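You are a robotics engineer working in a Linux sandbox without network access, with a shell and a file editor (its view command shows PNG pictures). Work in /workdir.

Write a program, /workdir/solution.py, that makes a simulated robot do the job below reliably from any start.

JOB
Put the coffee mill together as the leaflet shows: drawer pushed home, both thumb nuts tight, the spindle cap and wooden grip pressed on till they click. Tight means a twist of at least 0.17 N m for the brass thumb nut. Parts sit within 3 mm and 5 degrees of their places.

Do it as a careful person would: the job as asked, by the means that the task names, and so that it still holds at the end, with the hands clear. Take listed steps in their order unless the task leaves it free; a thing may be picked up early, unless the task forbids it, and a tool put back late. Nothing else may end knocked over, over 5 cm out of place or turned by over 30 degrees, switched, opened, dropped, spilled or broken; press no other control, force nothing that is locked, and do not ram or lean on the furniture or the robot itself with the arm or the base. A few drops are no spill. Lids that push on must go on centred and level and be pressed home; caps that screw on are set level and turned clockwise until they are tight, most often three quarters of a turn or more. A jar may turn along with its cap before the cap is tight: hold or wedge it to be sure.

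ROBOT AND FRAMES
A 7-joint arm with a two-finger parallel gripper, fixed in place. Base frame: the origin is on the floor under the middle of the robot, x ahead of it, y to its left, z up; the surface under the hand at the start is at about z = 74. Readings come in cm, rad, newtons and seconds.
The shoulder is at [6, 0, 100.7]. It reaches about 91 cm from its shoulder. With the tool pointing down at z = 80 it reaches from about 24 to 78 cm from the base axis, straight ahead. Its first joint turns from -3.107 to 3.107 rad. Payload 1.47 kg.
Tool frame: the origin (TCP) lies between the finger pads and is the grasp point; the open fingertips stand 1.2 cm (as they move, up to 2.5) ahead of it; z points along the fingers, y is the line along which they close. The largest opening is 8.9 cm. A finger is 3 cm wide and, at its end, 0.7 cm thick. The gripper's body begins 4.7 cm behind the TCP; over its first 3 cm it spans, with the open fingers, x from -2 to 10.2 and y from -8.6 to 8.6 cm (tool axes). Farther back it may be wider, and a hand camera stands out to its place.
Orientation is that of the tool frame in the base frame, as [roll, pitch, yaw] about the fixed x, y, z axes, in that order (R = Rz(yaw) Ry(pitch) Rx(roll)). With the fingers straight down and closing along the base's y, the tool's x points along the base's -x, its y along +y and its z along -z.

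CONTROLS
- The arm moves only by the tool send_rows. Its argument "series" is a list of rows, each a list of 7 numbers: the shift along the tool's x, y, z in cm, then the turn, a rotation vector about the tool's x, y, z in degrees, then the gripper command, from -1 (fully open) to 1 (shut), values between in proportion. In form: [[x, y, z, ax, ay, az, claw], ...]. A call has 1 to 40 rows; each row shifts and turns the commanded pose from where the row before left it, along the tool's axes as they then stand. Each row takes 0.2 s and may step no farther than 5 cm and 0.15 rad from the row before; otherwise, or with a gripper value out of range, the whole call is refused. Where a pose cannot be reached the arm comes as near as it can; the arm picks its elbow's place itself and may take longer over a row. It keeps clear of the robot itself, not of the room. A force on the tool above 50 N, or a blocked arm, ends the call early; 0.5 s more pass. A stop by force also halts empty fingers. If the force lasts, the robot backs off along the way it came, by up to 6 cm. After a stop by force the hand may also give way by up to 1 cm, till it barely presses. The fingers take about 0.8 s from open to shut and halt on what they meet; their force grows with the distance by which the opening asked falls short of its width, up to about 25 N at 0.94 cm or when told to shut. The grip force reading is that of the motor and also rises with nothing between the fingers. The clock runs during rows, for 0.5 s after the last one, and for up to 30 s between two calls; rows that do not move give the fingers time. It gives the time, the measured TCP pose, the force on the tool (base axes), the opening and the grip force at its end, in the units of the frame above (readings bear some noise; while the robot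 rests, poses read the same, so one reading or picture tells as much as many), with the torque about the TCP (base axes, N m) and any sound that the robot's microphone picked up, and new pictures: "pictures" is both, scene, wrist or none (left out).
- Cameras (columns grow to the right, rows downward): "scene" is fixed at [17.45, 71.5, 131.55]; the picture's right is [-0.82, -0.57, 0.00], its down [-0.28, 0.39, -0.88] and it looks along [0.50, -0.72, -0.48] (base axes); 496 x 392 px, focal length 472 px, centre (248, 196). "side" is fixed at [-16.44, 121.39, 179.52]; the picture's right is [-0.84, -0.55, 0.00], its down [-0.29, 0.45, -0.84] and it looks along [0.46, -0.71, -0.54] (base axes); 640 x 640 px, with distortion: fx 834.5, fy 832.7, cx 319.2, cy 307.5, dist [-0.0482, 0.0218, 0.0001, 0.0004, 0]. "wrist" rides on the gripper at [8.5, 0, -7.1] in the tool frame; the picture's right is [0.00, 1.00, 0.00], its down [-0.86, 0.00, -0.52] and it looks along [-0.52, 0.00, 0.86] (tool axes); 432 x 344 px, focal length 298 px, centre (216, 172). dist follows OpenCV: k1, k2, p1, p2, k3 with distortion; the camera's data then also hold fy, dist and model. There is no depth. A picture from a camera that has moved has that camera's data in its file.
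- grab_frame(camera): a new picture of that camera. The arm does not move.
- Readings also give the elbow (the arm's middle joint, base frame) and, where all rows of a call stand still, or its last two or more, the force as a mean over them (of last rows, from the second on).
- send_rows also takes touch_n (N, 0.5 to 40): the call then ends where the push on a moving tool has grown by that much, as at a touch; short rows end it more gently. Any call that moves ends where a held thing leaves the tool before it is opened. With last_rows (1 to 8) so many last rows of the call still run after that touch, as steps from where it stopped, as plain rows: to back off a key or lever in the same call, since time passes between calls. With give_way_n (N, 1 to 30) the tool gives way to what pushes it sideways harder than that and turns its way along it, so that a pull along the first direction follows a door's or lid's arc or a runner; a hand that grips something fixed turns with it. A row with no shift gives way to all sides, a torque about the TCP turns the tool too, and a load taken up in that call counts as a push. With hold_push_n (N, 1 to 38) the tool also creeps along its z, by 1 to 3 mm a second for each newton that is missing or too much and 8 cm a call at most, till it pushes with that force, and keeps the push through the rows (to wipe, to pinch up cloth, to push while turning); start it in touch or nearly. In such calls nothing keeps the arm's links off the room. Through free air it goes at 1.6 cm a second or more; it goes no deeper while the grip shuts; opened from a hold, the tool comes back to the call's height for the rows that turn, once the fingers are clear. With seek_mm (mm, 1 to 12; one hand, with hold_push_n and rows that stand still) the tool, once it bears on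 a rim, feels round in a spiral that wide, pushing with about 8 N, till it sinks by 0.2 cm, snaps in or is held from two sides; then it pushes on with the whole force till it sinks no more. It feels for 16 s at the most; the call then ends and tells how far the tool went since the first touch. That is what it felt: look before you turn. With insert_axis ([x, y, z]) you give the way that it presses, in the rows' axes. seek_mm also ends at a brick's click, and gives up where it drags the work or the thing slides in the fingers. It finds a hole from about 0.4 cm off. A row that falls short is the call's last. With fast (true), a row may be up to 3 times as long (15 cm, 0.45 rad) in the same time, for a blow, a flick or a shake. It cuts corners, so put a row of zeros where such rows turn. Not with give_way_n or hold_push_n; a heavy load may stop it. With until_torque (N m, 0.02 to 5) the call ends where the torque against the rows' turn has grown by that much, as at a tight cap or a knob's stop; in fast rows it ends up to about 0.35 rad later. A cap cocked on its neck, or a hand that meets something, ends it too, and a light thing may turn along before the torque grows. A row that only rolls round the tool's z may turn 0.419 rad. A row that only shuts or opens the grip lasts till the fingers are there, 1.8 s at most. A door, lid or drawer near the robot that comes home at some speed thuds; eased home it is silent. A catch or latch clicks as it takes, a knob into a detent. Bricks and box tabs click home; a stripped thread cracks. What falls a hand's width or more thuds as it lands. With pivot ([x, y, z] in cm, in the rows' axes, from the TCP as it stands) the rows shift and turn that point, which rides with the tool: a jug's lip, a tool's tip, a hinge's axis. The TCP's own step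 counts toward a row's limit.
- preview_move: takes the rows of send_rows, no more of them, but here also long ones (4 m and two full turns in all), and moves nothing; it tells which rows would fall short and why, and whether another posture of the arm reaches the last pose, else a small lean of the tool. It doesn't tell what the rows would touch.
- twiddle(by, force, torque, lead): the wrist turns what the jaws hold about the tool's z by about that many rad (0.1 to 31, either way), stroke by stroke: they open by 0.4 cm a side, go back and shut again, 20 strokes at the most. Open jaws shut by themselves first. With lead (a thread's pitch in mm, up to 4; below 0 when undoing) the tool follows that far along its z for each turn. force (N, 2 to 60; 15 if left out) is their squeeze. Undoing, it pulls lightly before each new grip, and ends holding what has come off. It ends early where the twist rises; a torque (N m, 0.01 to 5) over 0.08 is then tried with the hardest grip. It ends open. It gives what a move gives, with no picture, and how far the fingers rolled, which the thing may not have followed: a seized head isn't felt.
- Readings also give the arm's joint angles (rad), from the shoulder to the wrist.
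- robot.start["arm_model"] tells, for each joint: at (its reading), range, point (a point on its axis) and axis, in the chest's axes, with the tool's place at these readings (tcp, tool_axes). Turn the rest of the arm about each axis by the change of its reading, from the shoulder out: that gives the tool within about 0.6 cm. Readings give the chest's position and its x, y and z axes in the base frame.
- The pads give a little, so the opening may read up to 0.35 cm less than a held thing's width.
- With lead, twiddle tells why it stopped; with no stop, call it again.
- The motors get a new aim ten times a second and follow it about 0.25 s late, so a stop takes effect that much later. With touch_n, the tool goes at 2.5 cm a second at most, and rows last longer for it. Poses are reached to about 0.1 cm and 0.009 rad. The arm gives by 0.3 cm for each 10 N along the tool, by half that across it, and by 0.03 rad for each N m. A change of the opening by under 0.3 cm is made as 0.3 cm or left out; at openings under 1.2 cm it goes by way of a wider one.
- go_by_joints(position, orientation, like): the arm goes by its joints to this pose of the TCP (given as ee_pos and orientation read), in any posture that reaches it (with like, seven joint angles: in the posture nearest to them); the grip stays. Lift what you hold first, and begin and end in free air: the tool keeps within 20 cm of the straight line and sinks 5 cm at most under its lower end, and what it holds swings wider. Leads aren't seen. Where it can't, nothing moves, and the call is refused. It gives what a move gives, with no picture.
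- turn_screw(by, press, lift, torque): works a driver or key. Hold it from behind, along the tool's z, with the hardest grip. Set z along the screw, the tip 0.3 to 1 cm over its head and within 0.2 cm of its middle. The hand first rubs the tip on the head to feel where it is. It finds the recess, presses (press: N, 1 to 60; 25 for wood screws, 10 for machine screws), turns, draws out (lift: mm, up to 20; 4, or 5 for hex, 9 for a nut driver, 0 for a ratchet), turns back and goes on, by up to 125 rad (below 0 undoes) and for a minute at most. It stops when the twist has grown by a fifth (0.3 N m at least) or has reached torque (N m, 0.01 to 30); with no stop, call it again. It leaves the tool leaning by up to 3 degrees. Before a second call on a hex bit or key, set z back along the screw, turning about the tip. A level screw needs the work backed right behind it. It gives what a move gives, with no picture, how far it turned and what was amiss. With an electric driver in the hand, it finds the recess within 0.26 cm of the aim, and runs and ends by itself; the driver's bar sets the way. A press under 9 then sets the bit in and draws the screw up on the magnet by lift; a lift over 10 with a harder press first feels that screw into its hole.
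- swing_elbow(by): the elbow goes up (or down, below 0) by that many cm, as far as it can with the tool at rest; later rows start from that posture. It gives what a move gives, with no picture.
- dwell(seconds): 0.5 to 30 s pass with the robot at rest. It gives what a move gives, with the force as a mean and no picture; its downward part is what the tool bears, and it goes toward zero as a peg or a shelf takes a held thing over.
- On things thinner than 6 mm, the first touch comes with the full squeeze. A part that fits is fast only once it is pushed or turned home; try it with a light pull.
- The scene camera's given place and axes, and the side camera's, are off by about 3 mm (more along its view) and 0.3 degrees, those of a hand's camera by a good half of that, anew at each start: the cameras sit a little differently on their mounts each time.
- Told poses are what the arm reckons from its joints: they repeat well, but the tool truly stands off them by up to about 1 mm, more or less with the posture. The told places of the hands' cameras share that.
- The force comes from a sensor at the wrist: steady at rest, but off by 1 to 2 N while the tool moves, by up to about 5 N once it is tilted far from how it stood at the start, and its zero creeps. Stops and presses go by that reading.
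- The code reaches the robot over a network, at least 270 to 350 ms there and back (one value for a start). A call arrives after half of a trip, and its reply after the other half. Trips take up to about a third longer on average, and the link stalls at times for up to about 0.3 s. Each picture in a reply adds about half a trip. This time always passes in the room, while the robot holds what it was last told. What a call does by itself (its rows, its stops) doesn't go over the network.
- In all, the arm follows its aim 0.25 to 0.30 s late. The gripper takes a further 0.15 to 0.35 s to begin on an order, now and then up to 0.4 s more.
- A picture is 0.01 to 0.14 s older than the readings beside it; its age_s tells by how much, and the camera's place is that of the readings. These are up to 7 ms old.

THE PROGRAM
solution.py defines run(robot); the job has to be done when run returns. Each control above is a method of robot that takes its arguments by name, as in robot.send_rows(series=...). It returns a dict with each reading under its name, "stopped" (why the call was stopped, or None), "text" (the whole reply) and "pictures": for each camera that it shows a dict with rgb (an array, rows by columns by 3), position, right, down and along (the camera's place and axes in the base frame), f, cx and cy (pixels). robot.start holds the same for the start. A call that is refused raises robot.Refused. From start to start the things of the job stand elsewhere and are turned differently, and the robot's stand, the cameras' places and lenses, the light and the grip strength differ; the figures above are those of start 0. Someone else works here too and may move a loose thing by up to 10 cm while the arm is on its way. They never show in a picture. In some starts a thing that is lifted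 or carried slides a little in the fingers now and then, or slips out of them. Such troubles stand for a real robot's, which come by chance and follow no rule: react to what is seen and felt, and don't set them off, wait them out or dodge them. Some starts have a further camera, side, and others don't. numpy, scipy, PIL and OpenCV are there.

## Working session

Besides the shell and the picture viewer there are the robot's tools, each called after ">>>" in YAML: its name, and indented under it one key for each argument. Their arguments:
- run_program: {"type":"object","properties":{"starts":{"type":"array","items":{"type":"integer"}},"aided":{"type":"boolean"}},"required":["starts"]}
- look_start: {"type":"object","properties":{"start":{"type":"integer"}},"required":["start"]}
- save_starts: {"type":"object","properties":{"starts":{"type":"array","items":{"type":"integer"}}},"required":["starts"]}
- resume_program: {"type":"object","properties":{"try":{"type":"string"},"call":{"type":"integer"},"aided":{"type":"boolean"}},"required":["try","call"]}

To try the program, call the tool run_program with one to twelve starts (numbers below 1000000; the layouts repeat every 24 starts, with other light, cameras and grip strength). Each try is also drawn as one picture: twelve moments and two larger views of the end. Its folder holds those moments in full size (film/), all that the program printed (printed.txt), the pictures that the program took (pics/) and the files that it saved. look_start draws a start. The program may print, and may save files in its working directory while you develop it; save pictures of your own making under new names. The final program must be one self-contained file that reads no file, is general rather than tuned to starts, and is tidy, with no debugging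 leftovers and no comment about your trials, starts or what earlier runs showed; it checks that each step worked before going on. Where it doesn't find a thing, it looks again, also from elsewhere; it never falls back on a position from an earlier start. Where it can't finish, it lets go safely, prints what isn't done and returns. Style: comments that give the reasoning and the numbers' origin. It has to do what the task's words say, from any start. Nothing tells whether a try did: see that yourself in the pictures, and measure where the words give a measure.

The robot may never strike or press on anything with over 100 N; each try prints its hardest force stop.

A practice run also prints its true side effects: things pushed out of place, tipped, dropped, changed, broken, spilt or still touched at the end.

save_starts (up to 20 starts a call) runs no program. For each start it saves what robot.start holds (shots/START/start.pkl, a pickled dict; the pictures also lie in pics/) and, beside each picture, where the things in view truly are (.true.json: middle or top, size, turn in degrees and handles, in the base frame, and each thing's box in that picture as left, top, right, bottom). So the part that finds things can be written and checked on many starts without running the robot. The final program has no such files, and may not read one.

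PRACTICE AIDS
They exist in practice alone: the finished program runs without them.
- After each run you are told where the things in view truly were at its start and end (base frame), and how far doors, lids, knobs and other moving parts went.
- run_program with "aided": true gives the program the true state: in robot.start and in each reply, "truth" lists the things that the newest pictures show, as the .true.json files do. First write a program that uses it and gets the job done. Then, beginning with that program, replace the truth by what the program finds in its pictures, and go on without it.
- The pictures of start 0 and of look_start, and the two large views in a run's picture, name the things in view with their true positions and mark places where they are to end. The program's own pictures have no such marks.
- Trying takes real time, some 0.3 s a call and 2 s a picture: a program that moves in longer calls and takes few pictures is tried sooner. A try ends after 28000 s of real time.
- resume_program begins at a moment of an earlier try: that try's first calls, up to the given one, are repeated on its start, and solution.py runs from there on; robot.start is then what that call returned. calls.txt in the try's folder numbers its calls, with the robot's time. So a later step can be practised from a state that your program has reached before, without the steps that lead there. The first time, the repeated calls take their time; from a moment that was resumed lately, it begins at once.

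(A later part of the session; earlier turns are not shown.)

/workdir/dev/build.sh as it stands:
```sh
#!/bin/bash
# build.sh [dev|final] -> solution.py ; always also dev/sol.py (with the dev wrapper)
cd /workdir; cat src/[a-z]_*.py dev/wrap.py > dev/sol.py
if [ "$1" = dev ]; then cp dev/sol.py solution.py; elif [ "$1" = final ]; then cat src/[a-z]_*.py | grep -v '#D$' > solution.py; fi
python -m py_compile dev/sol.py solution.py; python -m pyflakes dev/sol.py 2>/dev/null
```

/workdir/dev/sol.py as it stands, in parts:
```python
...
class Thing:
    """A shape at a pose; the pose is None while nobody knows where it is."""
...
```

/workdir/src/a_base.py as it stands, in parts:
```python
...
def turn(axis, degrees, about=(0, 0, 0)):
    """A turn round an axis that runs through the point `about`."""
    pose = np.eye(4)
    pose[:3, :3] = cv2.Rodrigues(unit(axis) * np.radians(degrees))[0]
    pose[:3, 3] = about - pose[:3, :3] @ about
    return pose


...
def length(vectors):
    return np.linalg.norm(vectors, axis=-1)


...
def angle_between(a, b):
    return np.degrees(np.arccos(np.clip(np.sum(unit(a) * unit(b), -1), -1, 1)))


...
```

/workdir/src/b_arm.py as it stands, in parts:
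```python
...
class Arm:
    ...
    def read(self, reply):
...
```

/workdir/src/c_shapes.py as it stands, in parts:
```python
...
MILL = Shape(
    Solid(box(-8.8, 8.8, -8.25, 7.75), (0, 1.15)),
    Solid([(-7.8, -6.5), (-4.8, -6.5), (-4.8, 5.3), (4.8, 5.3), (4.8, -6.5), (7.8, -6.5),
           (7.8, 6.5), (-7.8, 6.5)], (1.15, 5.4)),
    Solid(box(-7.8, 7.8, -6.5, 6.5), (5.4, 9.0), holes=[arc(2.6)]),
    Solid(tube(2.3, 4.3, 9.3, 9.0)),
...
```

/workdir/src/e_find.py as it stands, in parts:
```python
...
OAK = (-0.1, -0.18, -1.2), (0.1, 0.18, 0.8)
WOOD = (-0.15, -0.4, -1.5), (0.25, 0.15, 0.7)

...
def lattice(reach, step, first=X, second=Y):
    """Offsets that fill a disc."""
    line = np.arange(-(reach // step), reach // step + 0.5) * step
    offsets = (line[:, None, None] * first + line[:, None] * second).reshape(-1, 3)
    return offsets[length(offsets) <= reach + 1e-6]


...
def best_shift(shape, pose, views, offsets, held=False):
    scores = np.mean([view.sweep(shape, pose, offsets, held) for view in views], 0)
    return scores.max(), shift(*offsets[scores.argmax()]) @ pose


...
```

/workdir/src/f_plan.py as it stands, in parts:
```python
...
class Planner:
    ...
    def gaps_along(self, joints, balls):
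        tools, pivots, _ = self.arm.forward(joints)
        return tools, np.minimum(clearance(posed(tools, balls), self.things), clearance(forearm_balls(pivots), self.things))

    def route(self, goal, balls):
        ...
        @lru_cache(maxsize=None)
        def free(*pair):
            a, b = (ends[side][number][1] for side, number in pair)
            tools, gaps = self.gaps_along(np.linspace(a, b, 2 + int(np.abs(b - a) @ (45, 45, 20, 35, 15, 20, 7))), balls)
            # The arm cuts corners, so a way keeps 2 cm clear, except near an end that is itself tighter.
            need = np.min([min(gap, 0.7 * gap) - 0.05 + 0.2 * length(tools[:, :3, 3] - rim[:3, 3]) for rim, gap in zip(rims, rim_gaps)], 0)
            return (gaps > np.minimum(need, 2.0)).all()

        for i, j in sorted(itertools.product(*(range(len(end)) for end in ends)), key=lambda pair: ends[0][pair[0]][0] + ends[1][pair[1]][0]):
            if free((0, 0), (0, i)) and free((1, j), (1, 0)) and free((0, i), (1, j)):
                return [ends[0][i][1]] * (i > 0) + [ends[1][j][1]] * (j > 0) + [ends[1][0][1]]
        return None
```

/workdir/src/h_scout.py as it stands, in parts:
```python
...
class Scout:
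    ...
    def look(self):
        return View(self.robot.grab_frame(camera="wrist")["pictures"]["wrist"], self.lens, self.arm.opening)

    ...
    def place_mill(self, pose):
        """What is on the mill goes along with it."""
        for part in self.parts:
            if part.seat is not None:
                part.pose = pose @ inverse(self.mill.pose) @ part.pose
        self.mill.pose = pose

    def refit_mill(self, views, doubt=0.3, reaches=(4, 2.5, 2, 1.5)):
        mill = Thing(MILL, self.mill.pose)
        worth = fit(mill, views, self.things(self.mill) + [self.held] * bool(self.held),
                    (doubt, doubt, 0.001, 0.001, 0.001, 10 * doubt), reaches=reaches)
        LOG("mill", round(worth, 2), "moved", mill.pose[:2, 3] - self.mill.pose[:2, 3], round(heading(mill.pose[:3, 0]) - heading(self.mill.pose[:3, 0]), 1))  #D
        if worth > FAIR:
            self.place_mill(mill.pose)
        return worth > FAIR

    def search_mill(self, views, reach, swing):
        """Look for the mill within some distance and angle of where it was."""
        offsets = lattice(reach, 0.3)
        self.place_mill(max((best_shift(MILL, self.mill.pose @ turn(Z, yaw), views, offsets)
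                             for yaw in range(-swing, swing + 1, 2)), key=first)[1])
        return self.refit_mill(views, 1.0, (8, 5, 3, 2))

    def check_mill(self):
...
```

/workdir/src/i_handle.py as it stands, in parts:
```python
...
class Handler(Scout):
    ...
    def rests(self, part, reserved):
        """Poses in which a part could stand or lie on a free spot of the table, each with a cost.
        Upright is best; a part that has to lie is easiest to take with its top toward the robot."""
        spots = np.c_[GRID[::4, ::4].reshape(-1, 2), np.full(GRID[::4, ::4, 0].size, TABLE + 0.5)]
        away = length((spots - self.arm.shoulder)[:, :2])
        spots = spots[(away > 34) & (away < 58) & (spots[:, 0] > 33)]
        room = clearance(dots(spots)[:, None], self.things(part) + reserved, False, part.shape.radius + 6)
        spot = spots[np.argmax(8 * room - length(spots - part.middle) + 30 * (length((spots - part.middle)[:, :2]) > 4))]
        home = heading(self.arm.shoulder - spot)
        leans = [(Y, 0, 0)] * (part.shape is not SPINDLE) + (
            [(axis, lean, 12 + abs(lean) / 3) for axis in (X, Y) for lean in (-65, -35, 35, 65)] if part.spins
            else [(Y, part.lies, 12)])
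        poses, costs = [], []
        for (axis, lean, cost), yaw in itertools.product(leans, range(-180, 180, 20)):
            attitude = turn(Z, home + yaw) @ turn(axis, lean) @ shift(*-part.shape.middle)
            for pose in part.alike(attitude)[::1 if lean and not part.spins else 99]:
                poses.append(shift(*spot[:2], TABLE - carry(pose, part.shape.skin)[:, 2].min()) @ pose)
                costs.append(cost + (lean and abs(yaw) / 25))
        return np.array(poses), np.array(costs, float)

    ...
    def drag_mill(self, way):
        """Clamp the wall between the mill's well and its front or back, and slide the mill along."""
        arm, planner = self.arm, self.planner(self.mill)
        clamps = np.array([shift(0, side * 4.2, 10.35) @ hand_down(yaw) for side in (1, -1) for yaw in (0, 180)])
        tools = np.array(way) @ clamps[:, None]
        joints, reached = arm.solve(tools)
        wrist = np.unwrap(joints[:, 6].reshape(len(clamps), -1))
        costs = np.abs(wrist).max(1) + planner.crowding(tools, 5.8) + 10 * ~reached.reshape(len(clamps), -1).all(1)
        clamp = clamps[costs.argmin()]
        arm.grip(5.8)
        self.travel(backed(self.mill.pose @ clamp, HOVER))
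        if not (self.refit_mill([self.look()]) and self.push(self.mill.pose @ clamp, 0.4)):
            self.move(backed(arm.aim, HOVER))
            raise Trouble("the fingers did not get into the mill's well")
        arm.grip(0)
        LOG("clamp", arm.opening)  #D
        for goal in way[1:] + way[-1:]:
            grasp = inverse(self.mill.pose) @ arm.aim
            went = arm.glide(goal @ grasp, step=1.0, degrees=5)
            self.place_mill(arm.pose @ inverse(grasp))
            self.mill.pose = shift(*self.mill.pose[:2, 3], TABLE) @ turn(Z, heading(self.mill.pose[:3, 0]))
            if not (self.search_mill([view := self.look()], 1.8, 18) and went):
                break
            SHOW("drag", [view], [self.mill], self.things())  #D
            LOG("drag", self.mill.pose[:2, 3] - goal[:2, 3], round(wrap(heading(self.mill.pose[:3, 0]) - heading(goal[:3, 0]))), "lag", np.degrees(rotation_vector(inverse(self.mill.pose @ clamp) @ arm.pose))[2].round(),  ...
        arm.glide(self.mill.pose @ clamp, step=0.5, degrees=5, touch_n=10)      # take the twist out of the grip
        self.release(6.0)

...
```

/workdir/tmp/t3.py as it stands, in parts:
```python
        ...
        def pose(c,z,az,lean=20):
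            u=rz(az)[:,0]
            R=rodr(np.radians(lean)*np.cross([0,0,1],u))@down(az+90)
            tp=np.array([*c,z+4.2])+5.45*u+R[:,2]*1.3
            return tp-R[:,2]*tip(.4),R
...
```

```bash
cd /workdir; cat src/j_job.py; cat dev/wrap.py dev/replay.py
```

```text
# ---------------------------------------------------------------- the job

# Where to try when a part misses an opening: the openings catch it from about 0.15 cm off.
PECKS = np.array([(0, 0, 0)] * 2 + [radius * turn(Z, angle)[:3, 0] for radius, angles in (
    (0.16, (0, 180, 60, 240, 120, 300)), (0.32, (0, 180, 45, 225, 135, 315, 90, 270))) for angle in angles])
# How far mounted parts can stray, as `doubt` of a fit: the spindle leans on its foot, and the crank sags.
PLAY = {"spindle": (0.06, 0.06, 0.001, 3, 3, 0.001), "crank": (0.15, 0.15, 0.15, 3, 3, 5)}
SLIDING = (0.15, 0.15, 0.001, 0.001, 0.001, 0.001)
SEATED = 0.22                   # the task allows 0.3 cm


class Job(Handler):
    """The steps of the leaflet."""

    def mounted(self, name):
        return next(part for part in self.parts if part.name == name and part.seat is not None)

    def frame(self, guide):
        """The mill's frame as it would be if a mounted part sat exactly in its seat."""
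        return self.mill.pose if guide == "mill" else self.mounted(guide).pose @ inverse(self.mounted(guide).seat)

    def refit_guide(self, guide, views):
        """Fit the mill, and the part on it that the next one has to fit."""
        if not self.refit_mill(views):
            raise Trouble("the mill is not where it was")
        if guide == "mill":
            return
        part = self.mounted(guide)
        others, starts = self.things(part) + [self.held] * bool(self.held), [part.pose]
        if guide == "spindle":  # till the bush is on, its end can be 1.5 cm to any side
            end = self.mill.pose @ part.seat
            x, y, _ = (inverse(end) @ best_shift(SPINDLE_END, end, views, lattice(1.7, 0.08))[1])[:3, 3] / 12
            starts.append(end @ nudge(np.array([0, 0, 0, -y, x, 0])))
        guesses = [Thing(part.shape, start) for start in starts]
        scores = [fit(guess, views, others, PLAY.get(guide, SLIDING), self.mill.pose, (4, 2.5, 2, 1.5), pivot=np.zeros(3))
                  for guess in guesses]
        part.pose = guesses[np.argmax(scores - 0.05 * np.arange(len(scores)))].pose
        LOG("guide", guide, np.round(scores, 2), (inverse(self.mill.pose) @ self.frame(guide))[:3, 3], np.degrees(rotation_vector(inverse(self.mill.pose) @ self.frame(guide))))  #D

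    def work(self, poses, force=3.0):
        """Move the held part through poses while it is pressed lightly down."""
        self.move(*poses, step=0.1, degrees=2, hold_push_n=force, insert_axis=(-self.arm.aim[2, :3]).tolist())

    def lower(self, step, goal):
        """Bring the held part down through its gates.  Part and gate are fitted in the same picture,
        so the errors of the camera and of the arm drop out."""
        arm, part = self.arm, self.held
        goal = inverse(self.mill.pose) @ goal
        middle = carry(goal, part.shape.middle)[2]
        floor = step.seat[2, 3] + middle - carry(step.seat, part.shape.middle)[2]

        def tool_at(gate, height, peck=PECKS[0]):
            aside = gate.aside * step.seat[:3, 1] + (height - floor) * Z
            return shift(*peck) @ self.frame(gate.guide) @ shift(*aside) @ goal @ inverse(self.hold)

        def foot(gate):
            return carry(inverse(self.frame(gate.guide)), part.middle)[2] - middle + floor

        def sight(gate, known_height=False):
            view = self.look()
            self.gauge(view, known_height)
            self.refit_guide(gate.guide, [view])
            SHOW("sight_" + part.name, [view], [part, self.mill] + [p for p in self.parts if p.seat is not None and p.name == gate.guide], self.things() + [part], True)  #D
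            if Planner(arm, self.things()).crowding(tool_at(gate, floor + 0.4)[None, None], self.grasp.width)[0] > 99:
                raise Trouble(f"the {part.name} has slid too far in the fingers")

        self.travel(tool_at(step.gates[0], step.gates[0].height + 2.2))
        for gate, below in zip(step.gates, [gate.height + 0.6 for gate in step.gates[1:]] + [floor]):
            inside = max(gate.height - 0.4, floor + 0.17)
            for number, peck in enumerate(PECKS):
                if number % 7 == 1:     # resting on the gate tells how deep the part sits in the fingers
                    error = foot(gate) - gate.height
                    self.hold = inverse(arm.pose) @ raised(part.pose, -error * (abs(error) < 0.35) * Z)
                    self.move(raised(arm.aim, (2.2 if gate == step.gates[0] else 0.6) * Z), step=0.5)
                elif number:
                    self.move(raised(arm.aim, 0.4 * Z), step=0.3)
                if not number or number % 7 == 1:
                    sight(gate, number > 0 and abs(error) < 0.35)
                if self.push(tool_at(gate, gate.height + 0.4, peck), 0.4):
                    self.push(tool_at(gate, max(gate.height - 0.7, floor - 0.3), peck))
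                LOG("gate", gate.height, number, round(foot(gate), 2), arm.force, (inverse(self.frame(gate.guide) @ step.seat) @ part.pose)[:2, 3])  #D
                if foot(gate) < inside:
                    break
            else:
                raise Trouble(f"the {part.name} does not go into its place")
            if below < foot(gate) - 0.6:
                self.push(tool_at(gate, below + 0.4, peck), 0.3)
            if foot(gate) > below - 0.1:
                self.push(tool_at(gate, below - 0.35 * (below == floor), peck))
            for radius in (0.12, 0.22):
                LOG("stall?", round(foot(gate), 2), below, arm.force)  #D
                if foot(gate) < below + 0.17:
                    break
                self.joggle(radius)
                self.push(tool_at(gate, below - 0.35 * (below == floor)))
        LOG("lowered", round(foot(gate), 2), floor, arm.force)  #D

    def joggle(self, radius):
        """Free a part that hangs on an edge: circle it, or twist the crank till its hexagon meets the spindle's."""
        start = self.arm.aim
        if self.held.name == "crank":
            self.work([turn(Z, angle, self.held.pose[:3, 3]) @ start for angle in (16, -16, 0)], 4)
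            self.work([turn(Z, angle, self.held.pose[:3, 3]) @ self.arm.aim for angle in (28, 0)], 4)
        else:
            self.work([raised(start, radius * turn(Z, angle)[:3, 0]) for angle in range(0, 720, 45)] + [start])

    def slide_in(self, step):
        """Set the drawer's far end on the mill's foot, which leads into the opening, and slide it in."""
        def tool_at(out, up, nose, aside=0.0):
            return (self.mill.pose @ step.seat @ shift(aside, -out, up)
                    @ turn(X, -nose, DRAWER.bounds[1]) @ inverse(self.hold))

        self.travel(tool_at(12.1, 2.5, 2))
        self.gauge(self.look())
        self.push(tool_at(12.1, 0.6, 2), 0.4)
        for up, aside in itertools.product((-0.08, 0.12), (0, 0.2, -0.2, 0.4, -0.4)):
            self.move(tool_at(11.9, up, 2, aside), step=0.2)
            entered = self.push(tool_at(10.3, up, 1.5, aside), 0.12, 5)
            LOG("drawer", up, aside, entered, carry(inverse(self.mill.pose), self.held.pose[:3, 3]), self.arm.force)  #D
            if entered:
                self.push(tool_at(DRAWER_OUT, 0.05, 0.3, aside / 2), 0.3, 6)
                LOG("drawer", carry(inverse(self.mill.pose), self.held.pose[:3, 3]), self.arm.force)  #D
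                if carry(inverse(self.mill.pose @ step.seat), self.held.pose[:3, 3])[1] > -DRAWER_OUT - 1:
                    return
        self.move(tool_at(12.1, 0.1, 2), tool_at(12.1, 3, 2), step=0.5)
        raise Trouble("the drawer does not go into its opening")

    def push_drawer(self, part, step):
        """Ease the drawer home with the edge of the shut fingers on its knob."""
        def tool_at(out):
            return (self.mill.pose @ step.seat @ shift(0, -4.7 - out, 1.75 + finger_reach(0)) @ hand_down(90))

        out = length(part.pose[:3, 3] - (self.mill.pose @ step.seat)[:3, 3])
        self.arm.grip(0)
        self.travel(backed(tool_at(out + 1), HOVER))
        if self.push(tool_at(out + 1), 0.5):
            self.push(tool_at(0.8), 0.3, 8)
            self.push(tool_at(-0.5), 0.08, 8)   # the mill itself slides at about 14 N
            LOG("pushed", (inverse(tool_at(0)) @ self.arm.pose)[:3, 3], self.arm.force)  #D
        self.move(self.arm.aim @ shift(-1))
        self.move(backed(self.arm.aim, HOVER + 2))

    def tighten(self, part, step):
        """Run the nut down its stud in strokes of the wrist; the thread advances about 0.1 cm a turn."""
        arm, stud = self.arm, carry(self.mill.pose, step.seat[:3, 3])
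        bearing = heading(stud - arm.shoulder)

        def tool_at(tips):
            return shift(*stud[:2], tips + finger_reach(2.4)) @ hand_down(bearing + 150)

        def spin(sense, **options):
            return arm.glide(*(arm.aim @ turn(Z, sense * angle) for angle in (100, 200, 300)), degrees=20, **options)

        tips = max(part.pose[2, 3] + 0.1, stud[2] + 0.35)   # they stay clear of the bridge
        arm.grip(3.6)
        self.travel(backed(tool_at(tips), HOVER))
        self.refit_guide("mill", [self.look()])
        stud = carry(self.mill.pose, step.seat[:3, 3])
        if not self.push(tool_at(tips), 0.3):
            self.move(backed(arm.aim, HOVER))
            raise Trouble("the fingers met something on their way to the nut")
        for stroke in range(14):
            arm.grip(0)
            free = spin(1, until_torque=0.2, **({"hold_push_n": 3} if stroke < 1 else {}))
            LOG("stroke", stroke, free, arm.opening, arm.pose[:3, 3] - stud, arm.force, arm.stopped[:50])  #D
            if not free:
                break
            arm.grip(3.5)
            spin(-1)
            tips = max(tips - 0.09, stud[2] + 0.35)
            arm.glide(tool_at(tips))
        arm.twiddle(by=6, lead=1.0, torque=TIGHT, force=25)
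        tight = "rose to the torque" in arm.stopped
        LOG("twiddle", arm.stopped, arm.text[-120:].replace("\n", "|"))  #D
        self.release(3.6)
        if not tight:
            raise Trouble("the nut has not come tight")

    def press(self, part, step):
        """Press on the part's top with the shut fingertips, harder and harder till it clicks."""
        arm, top = self.arm, carry(part.pose, part.shape.bounds[1, 2] * Z)
        tool = shift(*top + finger_reach(0) * Z) @ hand_down(heading(top - arm.shoulder))
        if "snap" in arm.heard:
            return
        arm.grip(0)
        self.travel(backed(tool, 3))
        self.push(backed(tool, 0.5), 0.4)
        self.push(backed(tool, -0.8))
        for force in (8, 14, 20, 26, 32, 38):
            arm.send([[0, 0, 0, 0, 0, 0, 1]] * 12, hold_push_n=force)
            LOG("press", force, arm.pose[:3, 3] - tool[:3, 3], arm.force, arm.heard)  #D
            if "snap" in arm.heard:
                break
        else:                   # a push fit may need 45 N; plain rows stop by themselves at 50
            arm.send([[0, 0, 0.1, 0, 0, 0, 1]] * 8)
        arm.aim = arm.pose
        self.move(backed(tool, 0.5), step=0.3)
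        self.move(backed(tool, 4))
        if "snap" not in arm.heard:
            raise Trouble(f"the {part.name} has not clicked")

    def examine(self, part, step):
        """Look at a part on the mill.  Gives how far short of its seat it is; one that is out of line counts as loose."""
        guide = step.gates[-1].guide if step.gates else "mill"
        views = self.look_at(part)
        self.refit_guide(guide, views)
        seat, others = self.frame(guide) @ step.seat, self.things(part)
        way = seat[:3, 2] if step.gates else -seat[:3, 1]
        found = []
        for start in (part.pose, best_shift(part.shape, seat, views, np.arange(-0.2, 9, 0.1)[:, None] * way)[1]):
            guess = Thing(part.shape, start)
            found.append((fit(guess, views, others, (0.4, 0.4, 0.4, 5, 5, 5 if part.spins else 0.001), start), guess.pose))
        worth, part.pose = max(found, key=first)
        error = part.pose[:3, 3] - seat[:3, 3]
        short, aside = error @ way, length(np.cross(error, way))
        askew = max(angle_between(part.pose[:3, k], seat[:3, k]) for k in ((0, 2) if part.name == "lid" else (2,)))
        LOG("examine", part.name, [round(f[0], 2) for f in found], "short %.2f aside %.2f askew %.1f" % (short, aside, askew))  #D
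        SHOW("examine_" + part.name, views, [part], others)  #D
        if worth < 0.3 or aside > 0.35 or askew > (10 if "spindle" in (guide, part.name) else 5):
            part.seat = None
            raise Trouble(f"the {part.name} is not in line with its place")
        return short

    def mount(self, part, step):
        """Take a loose part and put it on the mill.  If no grasp does for both, it is first moved to a handier spot."""
        views = self.find(part)
        seat = self.mill.pose @ step.seat
        lift = LIFT * Z
        if step.gates:
            if length((part.middle - carry(seat, part.shape.middle))[:2]) < 1.5:    # it hangs above its seat
                lift = max(LIFT, TABLE + step.gates[0].height + 1 - carry(part.pose, part.shape.skin)[:, 2].min()) * Z
            entry = (step.gates[0].height - step.seat[2, 3] + 2.2) * Z
            drops = [(drop, 2 * drop) for drop in sorted({0, step.drop})]
            goals = np.concatenate([part.alike(raised(seat, (step.proud + drop) * Z)) for drop, _ in drops])
            costs = np.repeat([cost for _, cost in drops], len(goals) // len(drops))
        else:
            entry, goals, costs = (DRAWER_OUT - 12) * seat[:3, 1], (seat @ shift(0, -DRAWER_OUT))[None], 0
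        planner = self.planner(part)
        plan = planner.carrying(part, lift, goals, costs, entry)
        LOG("plan", part.name, round(planner.cost, 1), plan and (round(plan[0].cost, 1), round(angle_between((plan[1] @ plan[0].tool)[:3, 2], -Z)), round(angle_between((plan[2] @ plan[0].tool)[:3, 2], -Z))))  #D
        if plan is None:
            return self.set_aside(part, views, lift=lift)
        self.arm.heard = ""
        self.take(part, *plan[:2], views, lift)
        if step.gates:
            self.lower(step, plan[2])
        else:
            self.slide_in(step)
        self.release()
        # From here on its pose is kept close to the seat's, whichever way round it went on.
        part.seat, part.pose = step.seat, raised(seat, part.middle - carry(seat, part.shape.middle))

    def do(self, step):
        """Carry out a step, and look that it has worked."""
        finish = {"drawer": self.push_drawer, "nut": self.tighten, "cap": self.press, "grip": self.press}.get(step.name)
        seat = carry(self.mill.pose, step.seat[:3, 3])
        part = min((part for part in self.parts if part.name == step.name and part.seat is None),
                   key=lambda part: 999 if part.pose is None else length(part.middle - seat))
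        for _ in range(10):
            try:
                if part.seat is None:
                    self.mount(part, step)
                if part.seat is None:
                    continue
                short = self.examine(part, step)
                if finish and short < step.proud + (0.4 if step.gates else 7):
                    finish(part, step)
                    short = self.examine(part, step)
                if short < SEATED:
                    return
                part.seat = part.seat if step.name == "drawer" else None
                raise Trouble(f"the {part.name} is {short:.1f} cm short of its seat")
            except Trouble as trouble:
                self.recover(trouble)
        raise Trouble(f"the {part.name} did not get into its place")

    def withdraw(self):
        """Leave the hand empty and well above the mill."""
        try:
            if self.held:
                self.put_down()
            self.travel(shift(self.arm.shoulder[0] + 36, 0, 110) @ hand_down())
        except Trouble as trouble:
            print("The hand stays where it is:", trouble)
        self.arm.grip(WIDEST)


def run(robot):
    job, steps = Job(robot), list(STEPS)
    try:
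        job.take_stock()
        job.bring_mill()
        while steps:
            CHECKPOINT(job, steps)  #D
            job.do(steps[0])
            steps.pop(0)
        print("The mill is put together.")
    except Trouble as trouble:
        print(f"Stopped: {trouble}.  Not done:", ", ".join(step.name for step in steps))
    job.withdraw()


# ======== dev wrapper
import pickle, time, traceback, os, sys
np.set_printoptions(precision=2, suppress=True, linewidth=200, legacy="1.25")
_log = None; _state = dict(t=0, n=0, pic=0, truth=[], job=None)
_NAMES = {'mill': 'coffee mill', 'burr': 'ring burr', 'spindle': 'mill spindle', 'spring': 'coil spring', 'collar': 'spring collar', 'hopper': 'bean hopper', 'pillar': 'brass pillar', 'lid': 'hopper lid', 'bridge': 'iron bridge', 'bush': 'bearing bush', 'wheel': 'setting wheel', 'washer': 'fibre washer', 'crank': 'crank handle', 'drawer': 'mill drawer', 'nut': 'brass thumb nut', 'cap': 'spindle cap', 'grip': 'wooden grip'}
def LOG(*a):
    if _log: print(f"{_state['t']:6.1f} #{_state['n']}", *a, file=_log)
def _draw(view, things, others, held):
    k = 2; im = cv2.resize((255 * (view.rgb[..., ::-1] / 255.) ** .7).astype(np.uint8), None, fx=k, fy=k, interpolation=cv2.INTER_CUBIC)
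    for i, t in enumerate(things):
        if t.pose is None: continue
        n = view.outline(t, [x for x in others if x is not t], held and i == 0)
        pts, _, miss, _ = view.match(t, n, 2)
        for p, m in zip(view.project(pts)[0], miss): cv2.circle(im, tuple(np.int32(((p + .5) * k - .5) * 8)), 7, (0, 255, 0) if abs(m) < 1 else (0, 0, 255), -1, 16, 3)
    return im
def SHOW(name, views, things, others, held=False):
    if not _log: return
    os.makedirs('show', exist_ok=True)
    cv2.imwrite(f"show/{_state['n']:04d}_{name}.jpg", np.hstack([_draw(v, things, others, held) for v in views[:3]]), [cv2.IMWRITE_JPEG_QUALITY, 85])
    _save(f"show/{_state['n']:04d}_{name}.pkl", views=[v.number for v in views], things=[t.pose for t in things])
    for t in things:
        true = [x for x in _state['truth'] if x['name'] == _NAMES.get(getattr(t, 'name', name.split('_')[-1] if t.shape is not MILL else 'mill'))]
        if true and t.pose is not None and t.shape is not MILL:
            x = min(true, key=lambda x: length(x['centre'] - t.middle))
            LOG('      true', x['name'], x['centre'], 'tilt', x['tilt'], 'yaw', x['yaw'], 'mine-true', t.middle - x['centre'], 'tilt', round(tilt_of(t.pose), 1))
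def _save(path, **more):
    j = _state['job']
    pickle.dump(dict(n=_state['n'], error=j.lens.error, mount=j.lens.mount, tint=j.lens.table_tint, boards=[b.pose for b in j.boards], mill=j.mill.pose, others=[(None if o.shape is LEAFLET else o.shape.solids[0].loops[0], o.pose) for o in j.others],
        parts=[(p.pose, p.seat, p.last) for p in j.parts], held=j.held and j.parts.index(j.held), hold=j.hold, grasp=j.grasp and vars(j.grasp), claw=j.arm.claw, aim=j.arm.aim, model=_state['model'], **more), open(path, 'wb'))
def _load(j, d):
    j.lens.error, j.lens.mount, j.lens.table_tint = d['error'], d['mount'], d['tint']
    j.boards = [Thing(s, p) for s, p in zip((LEFT_BOARD, RIGHT_BOARD), d['boards'])]; j.mill.pose = d['mill']
    j.others = [Thing(LEAFLET if o is None else Shape(Solid(o, (0, 4))), p) for o, p in d['others']]
    for p, v in zip(j.parts, d['parts']): p.pose, p.seat, p.last = v
    j.held = None if d['held'] is None else j.parts[d['held']]; j.hold = d['hold']; j.grasp = d['grasp'] and Grasp(**d['grasp']); j.arm.claw, j.arm.aim = d['claw'], d['aim']
def CHECKPOINT(job, steps):
    LOG('=====', steps[0].name, 'cpu', round(time.process_time())); _save(f'step{len(STEPS) - len(steps):02d}.pkl', step=len(STEPS) - len(steps))
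class _Robot:
    def __init__(s, robot): s.r, s.start, s.Refused = robot, dict(robot.start), robot.Refused
    def __getattr__(s, name):
        def call(**k):
            _state['n'] += 1
            try: o = getattr(s.r, name)(**k)
            except s.Refused as e: _state['n'] -= 1; LOG('REFUSED', name, e); raise
            _state['t'] = o.get('t', _state['t'])
            if name == 'grab_frame': _state['truth'] = o.get('truth', [])
            odd = [l for l in o['text'].split('\n') if not l.startswith(('stopped', 't:', 'ee_', 'orient', 'contact', 'moment', 'opening', 'gripper_f', 'joint', 'elbow', 'chest', 'mean force', 'stops so far'))]
            if name != 'grab_frame' and (odd or o['stopped'] and 'as much as was asked' not in o['stopped']): LOG('   !', name, (o['stopped'] or '')[:90], odd, 'open', o['opening'])
            return o
        return call
_look = Scout.look
def _looking(self):
    v = _look(self); v.number = _state['n']; os.makedirs('views', exist_ok=True)
    pickle.dump(dict(png=cv2.imencode('.png', v.rgb)[1], told=v.told, f=v.focal, centre=v.centre, opening=v.opening, truth=_state['truth']), open(f'views/{v.number:04d}.pkl', 'wb')); return v
Scout.look = _looking
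_init = Scout.__init__
def _initing(self, robot): _state['job'] = self; _init(self, robot)
Scout.__init__ = _initing
_run = run
def run(robot):
    global _log
    _log = open('log.txt', 'w', buffering=1); robot = _Robot(robot)
    try:
        if 'arm_model' not in robot.start:
            d = pickle.load(open(open('/workdir/dev/resume.txt').read().strip(), 'rb')); robot.start.update(d['model']); _state['n'] = d['n']; _state['model'] = d['model']
            robot.start['pictures'] = dict(wrist=dict(position=[0, 0, 0], right=X, down=Y, along=Z))
            job = Job(robot); _load(job, d); steps = STEPS[d['step']:]
            try:
                while steps: CHECKPOINT(job, steps); job.do(steps[0]); steps.pop(0)
            except Trouble as t: print('Stopped', t)
            job.withdraw()
        else:
            _state['model'] = {k: robot.start[k] for k in ('arm_model', 'chest position', 'chest axes')}
            _run(robot)
    except Exception:
        LOG(traceback.format_exc()); print('CRASH', traceback.format_exc()[-600:])
    LOG('END cpu', round(time.process_time()))
import sys,glob,pickle; sys.path.insert(0,'/workdir/dev'); sys.path.insert(0,'/workdir/tmp')
import sol; from sol import *
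import geo; from geo import tile
class FakeRobot:
    class Refused(Exception): pass
def rundir(r):
    return sorted(glob.glob(f'/workdir/runs/*{r}'))[-1]
def view(d,n,lens):
    v=pickle.load(open(f'{d}/views/{n:04d}.pkl','rb'))
    w=View(dict(rgb=cv2.imdecode(v['png'],1),position=v['told'][:3,3],right=v['told'][:3,0],down=v['told'][:3,1],along=v['told'][:3,2],f=v['f'],cx=v['centre'][0]+.5,cy=v['centre'][1]+.5),lens,v['opening'])
    w.number=n; w.truth=v['truth']; return w
def load(r,n):
    "job as it stood at show/n (or 'step05'), its views, the shown poses"
    d=rundir(r); f=f'{d}/{n}.pkl' if isinstance(n,str) else sorted(glob.glob(f'{d}/show/{n:04d}_*.pkl'))[-1]; s=pickle.load(open(f,'rb'))
    R=FakeRobot(); R.start=dict(geo.start(0)); R.start.update(s['model']); j=Job(R); sol._load(j,s); j.arm.pose=j.arm.aim; j.arm.joints=j.arm.solve(j.arm.pose)[0][0]; j.dir=d
    V=[view(d,k,j.lens) for k in s.get('views',[])]
    if V: j.arm.opening=V[-1].opening
    j.part=lambda name:[p for p in j.parts if p.name==name]
    return j,V,s.get('things')
def draw(views,things,others=(),held=False,k=2):
    return [cv2.resize(sol._draw(v,things,list(others),held),None,fx=k/2,fy=k/2,interpolation=cv2.INTER_CUBIC) for v in views]
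sol._log=sys.stdout; sol.SHOW=lambda *a,**k:None
```

View /workdir/start0/pics/000_side.png

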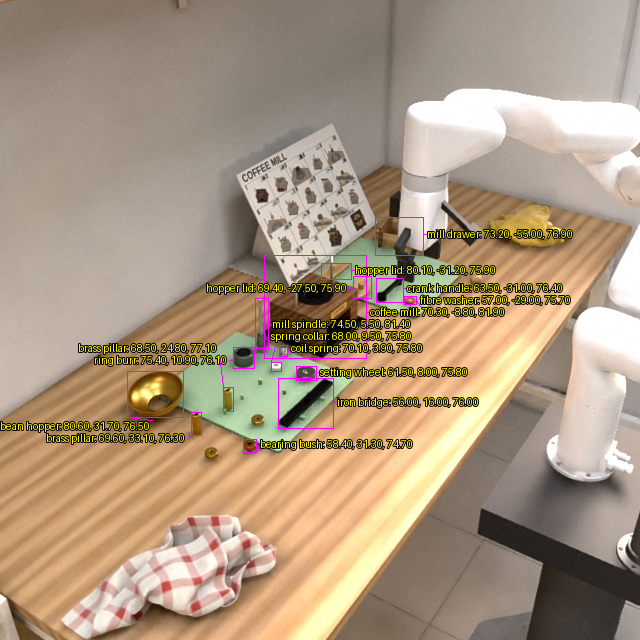

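```bash
cd /workdir; python - <<'EOF'
import re
def sub(f,a,b):
    s=open(f).read(); assert s.count(a)==1,(f,a,s.count(a)); open(f,'w').write(s.replace(a,b))
sub('src/f_plan.py','''        def free(*pair):
            a, b = (ends[side][number][1] for side, number in pair)
            tools, gaps = self.gaps_along(np.linspace(a, b, 2 + int(np.abs(b - a) @ (45, 45, 20, 35, 15, 20, 7))), balls)
            # The arm cuts corners, so a way keeps 2 cm clear, except near an end that is itself tighter.
            need = np.min([min(gap, 0.7 * gap) - 0.05 + 0.2 * length(tools[:, :3, 3] - rim[:3, 3]) for rim, gap in zip(rims, rim_gaps)], 0)
            return (gaps > np.minimum(need, 2.0)).all()

        for i, j in sorted(itertools.product(*(range(len(end)) for end in ends)), key=lambda pair: ends[0][pair[0]][0] + ends[1][pair[1]][0]):
            if free((0, 0), (0, i)) and free((1, j), (1, 0)) and free((0, i), (1, j)):
                return [ends[0][i][1]] * (i > 0) + [ends[1][j][1]] * (j > 0) + [ends[1][0][1]]
        return None
''','''        def along(*pair):
            a, b = (ends[side][number][1] for side, number in pair)
            return self.gaps_along(np.linspace(a, b, 2 + int(np.abs(b - a) @ (45, 45, 20, 35, 15, 20, 7))), balls)

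        def free(care, *pair):
            # The arm cuts corners, so a way keeps 2 cm clear, except right above an end that is itself tighter.
            tools, gaps = along(*pair)
            need = np.min([min(gap, 0.7 * care * gap) - 0.05 + 0.3 * care * length(tools[:, :2, 3] - rim[:2, 3])
                           for rim, gap in zip(rims, rim_gaps)], 0)
            return (gaps > np.minimum(need, 2.0 * care)).all()

        pairs = sorted(itertools.product(*(range(len(end)) for end in ends)),
                       key=lambda pair: ends[0][pair[0]][0] + ends[1][pair[1]][0])
        for care, (i, j) in itertools.product((1, 0.3), pairs):
            if free(care, (0, 0), (0, i)) and free(care, (1, j), (1, 0)) and free(care, (0, i), (1, j)):
                return [ends[0][i][1]] * (i > 0) + [ends[1][j][1]] * (j > 0) + [ends[1][0][1]]
        return None
''')
sub('src/e_find.py','WOOD = (-0.15, -0.4, -1.5), (0.25, 0.15, 0.7)','WOOD = (-0.15, -0.7, -1.6), (0.35, 0.15, 0.7)')
sub('src/i_handle.py','''            if not (self.search_mill([view := self.look()], 1.8, 18) and went):
                break
''','''            found = self.search_mill([view := self.look()], 1.8, 18)
            if not (found and went) or angle_between((self.mill.pose @ clamp)[:3, 0], arm.pose[:3, 0]) > 23:
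                break           # twisted any farther, the wall would lever the fingers open
''')
sub('src/h_scout.py','''        offsets = lattice(reach, 0.3)
        self.place_mill(max((best_shift(MILL, self.mill.pose @ turn(Z, yaw), views, offsets)
                             for yaw in range(-swing, swing + 1, 2)), key=first)[1])
        return self.refit_mill(views, 1.0, (8, 5, 3, 2))
''','''        offsets = lattice(reach, 0.3)
        guesses = [best_shift(MILL, self.mill.pose @ turn(Z, yaw), views, offsets) for yaw in range(-swing, swing + 1, 2)]
        return self.refit_mill(views, 1.0, (8, 5, 3, 2), max(guesses, key=first)[1])
''')
sub('src/h_scout.py','''    def refit_mill(self, views, doubt=0.3, reaches=(4, 2.5, 2, 1.5)):
        mill = Thing(MILL, self.mill.pose)
''','''    def refit_mill(self, views, doubt=0.3, reaches=(4, 2.5, 2, 1.5), guess=None):
        mill = Thing(MILL, self.mill.pose if guess is None else guess)
''')
sub('src/i_handle.py','(spots[:, 0] > 33)]','(spots[:, 0] > 37)]')
EOF
bash dev/build.sh dev
```

```text
(no output)
```

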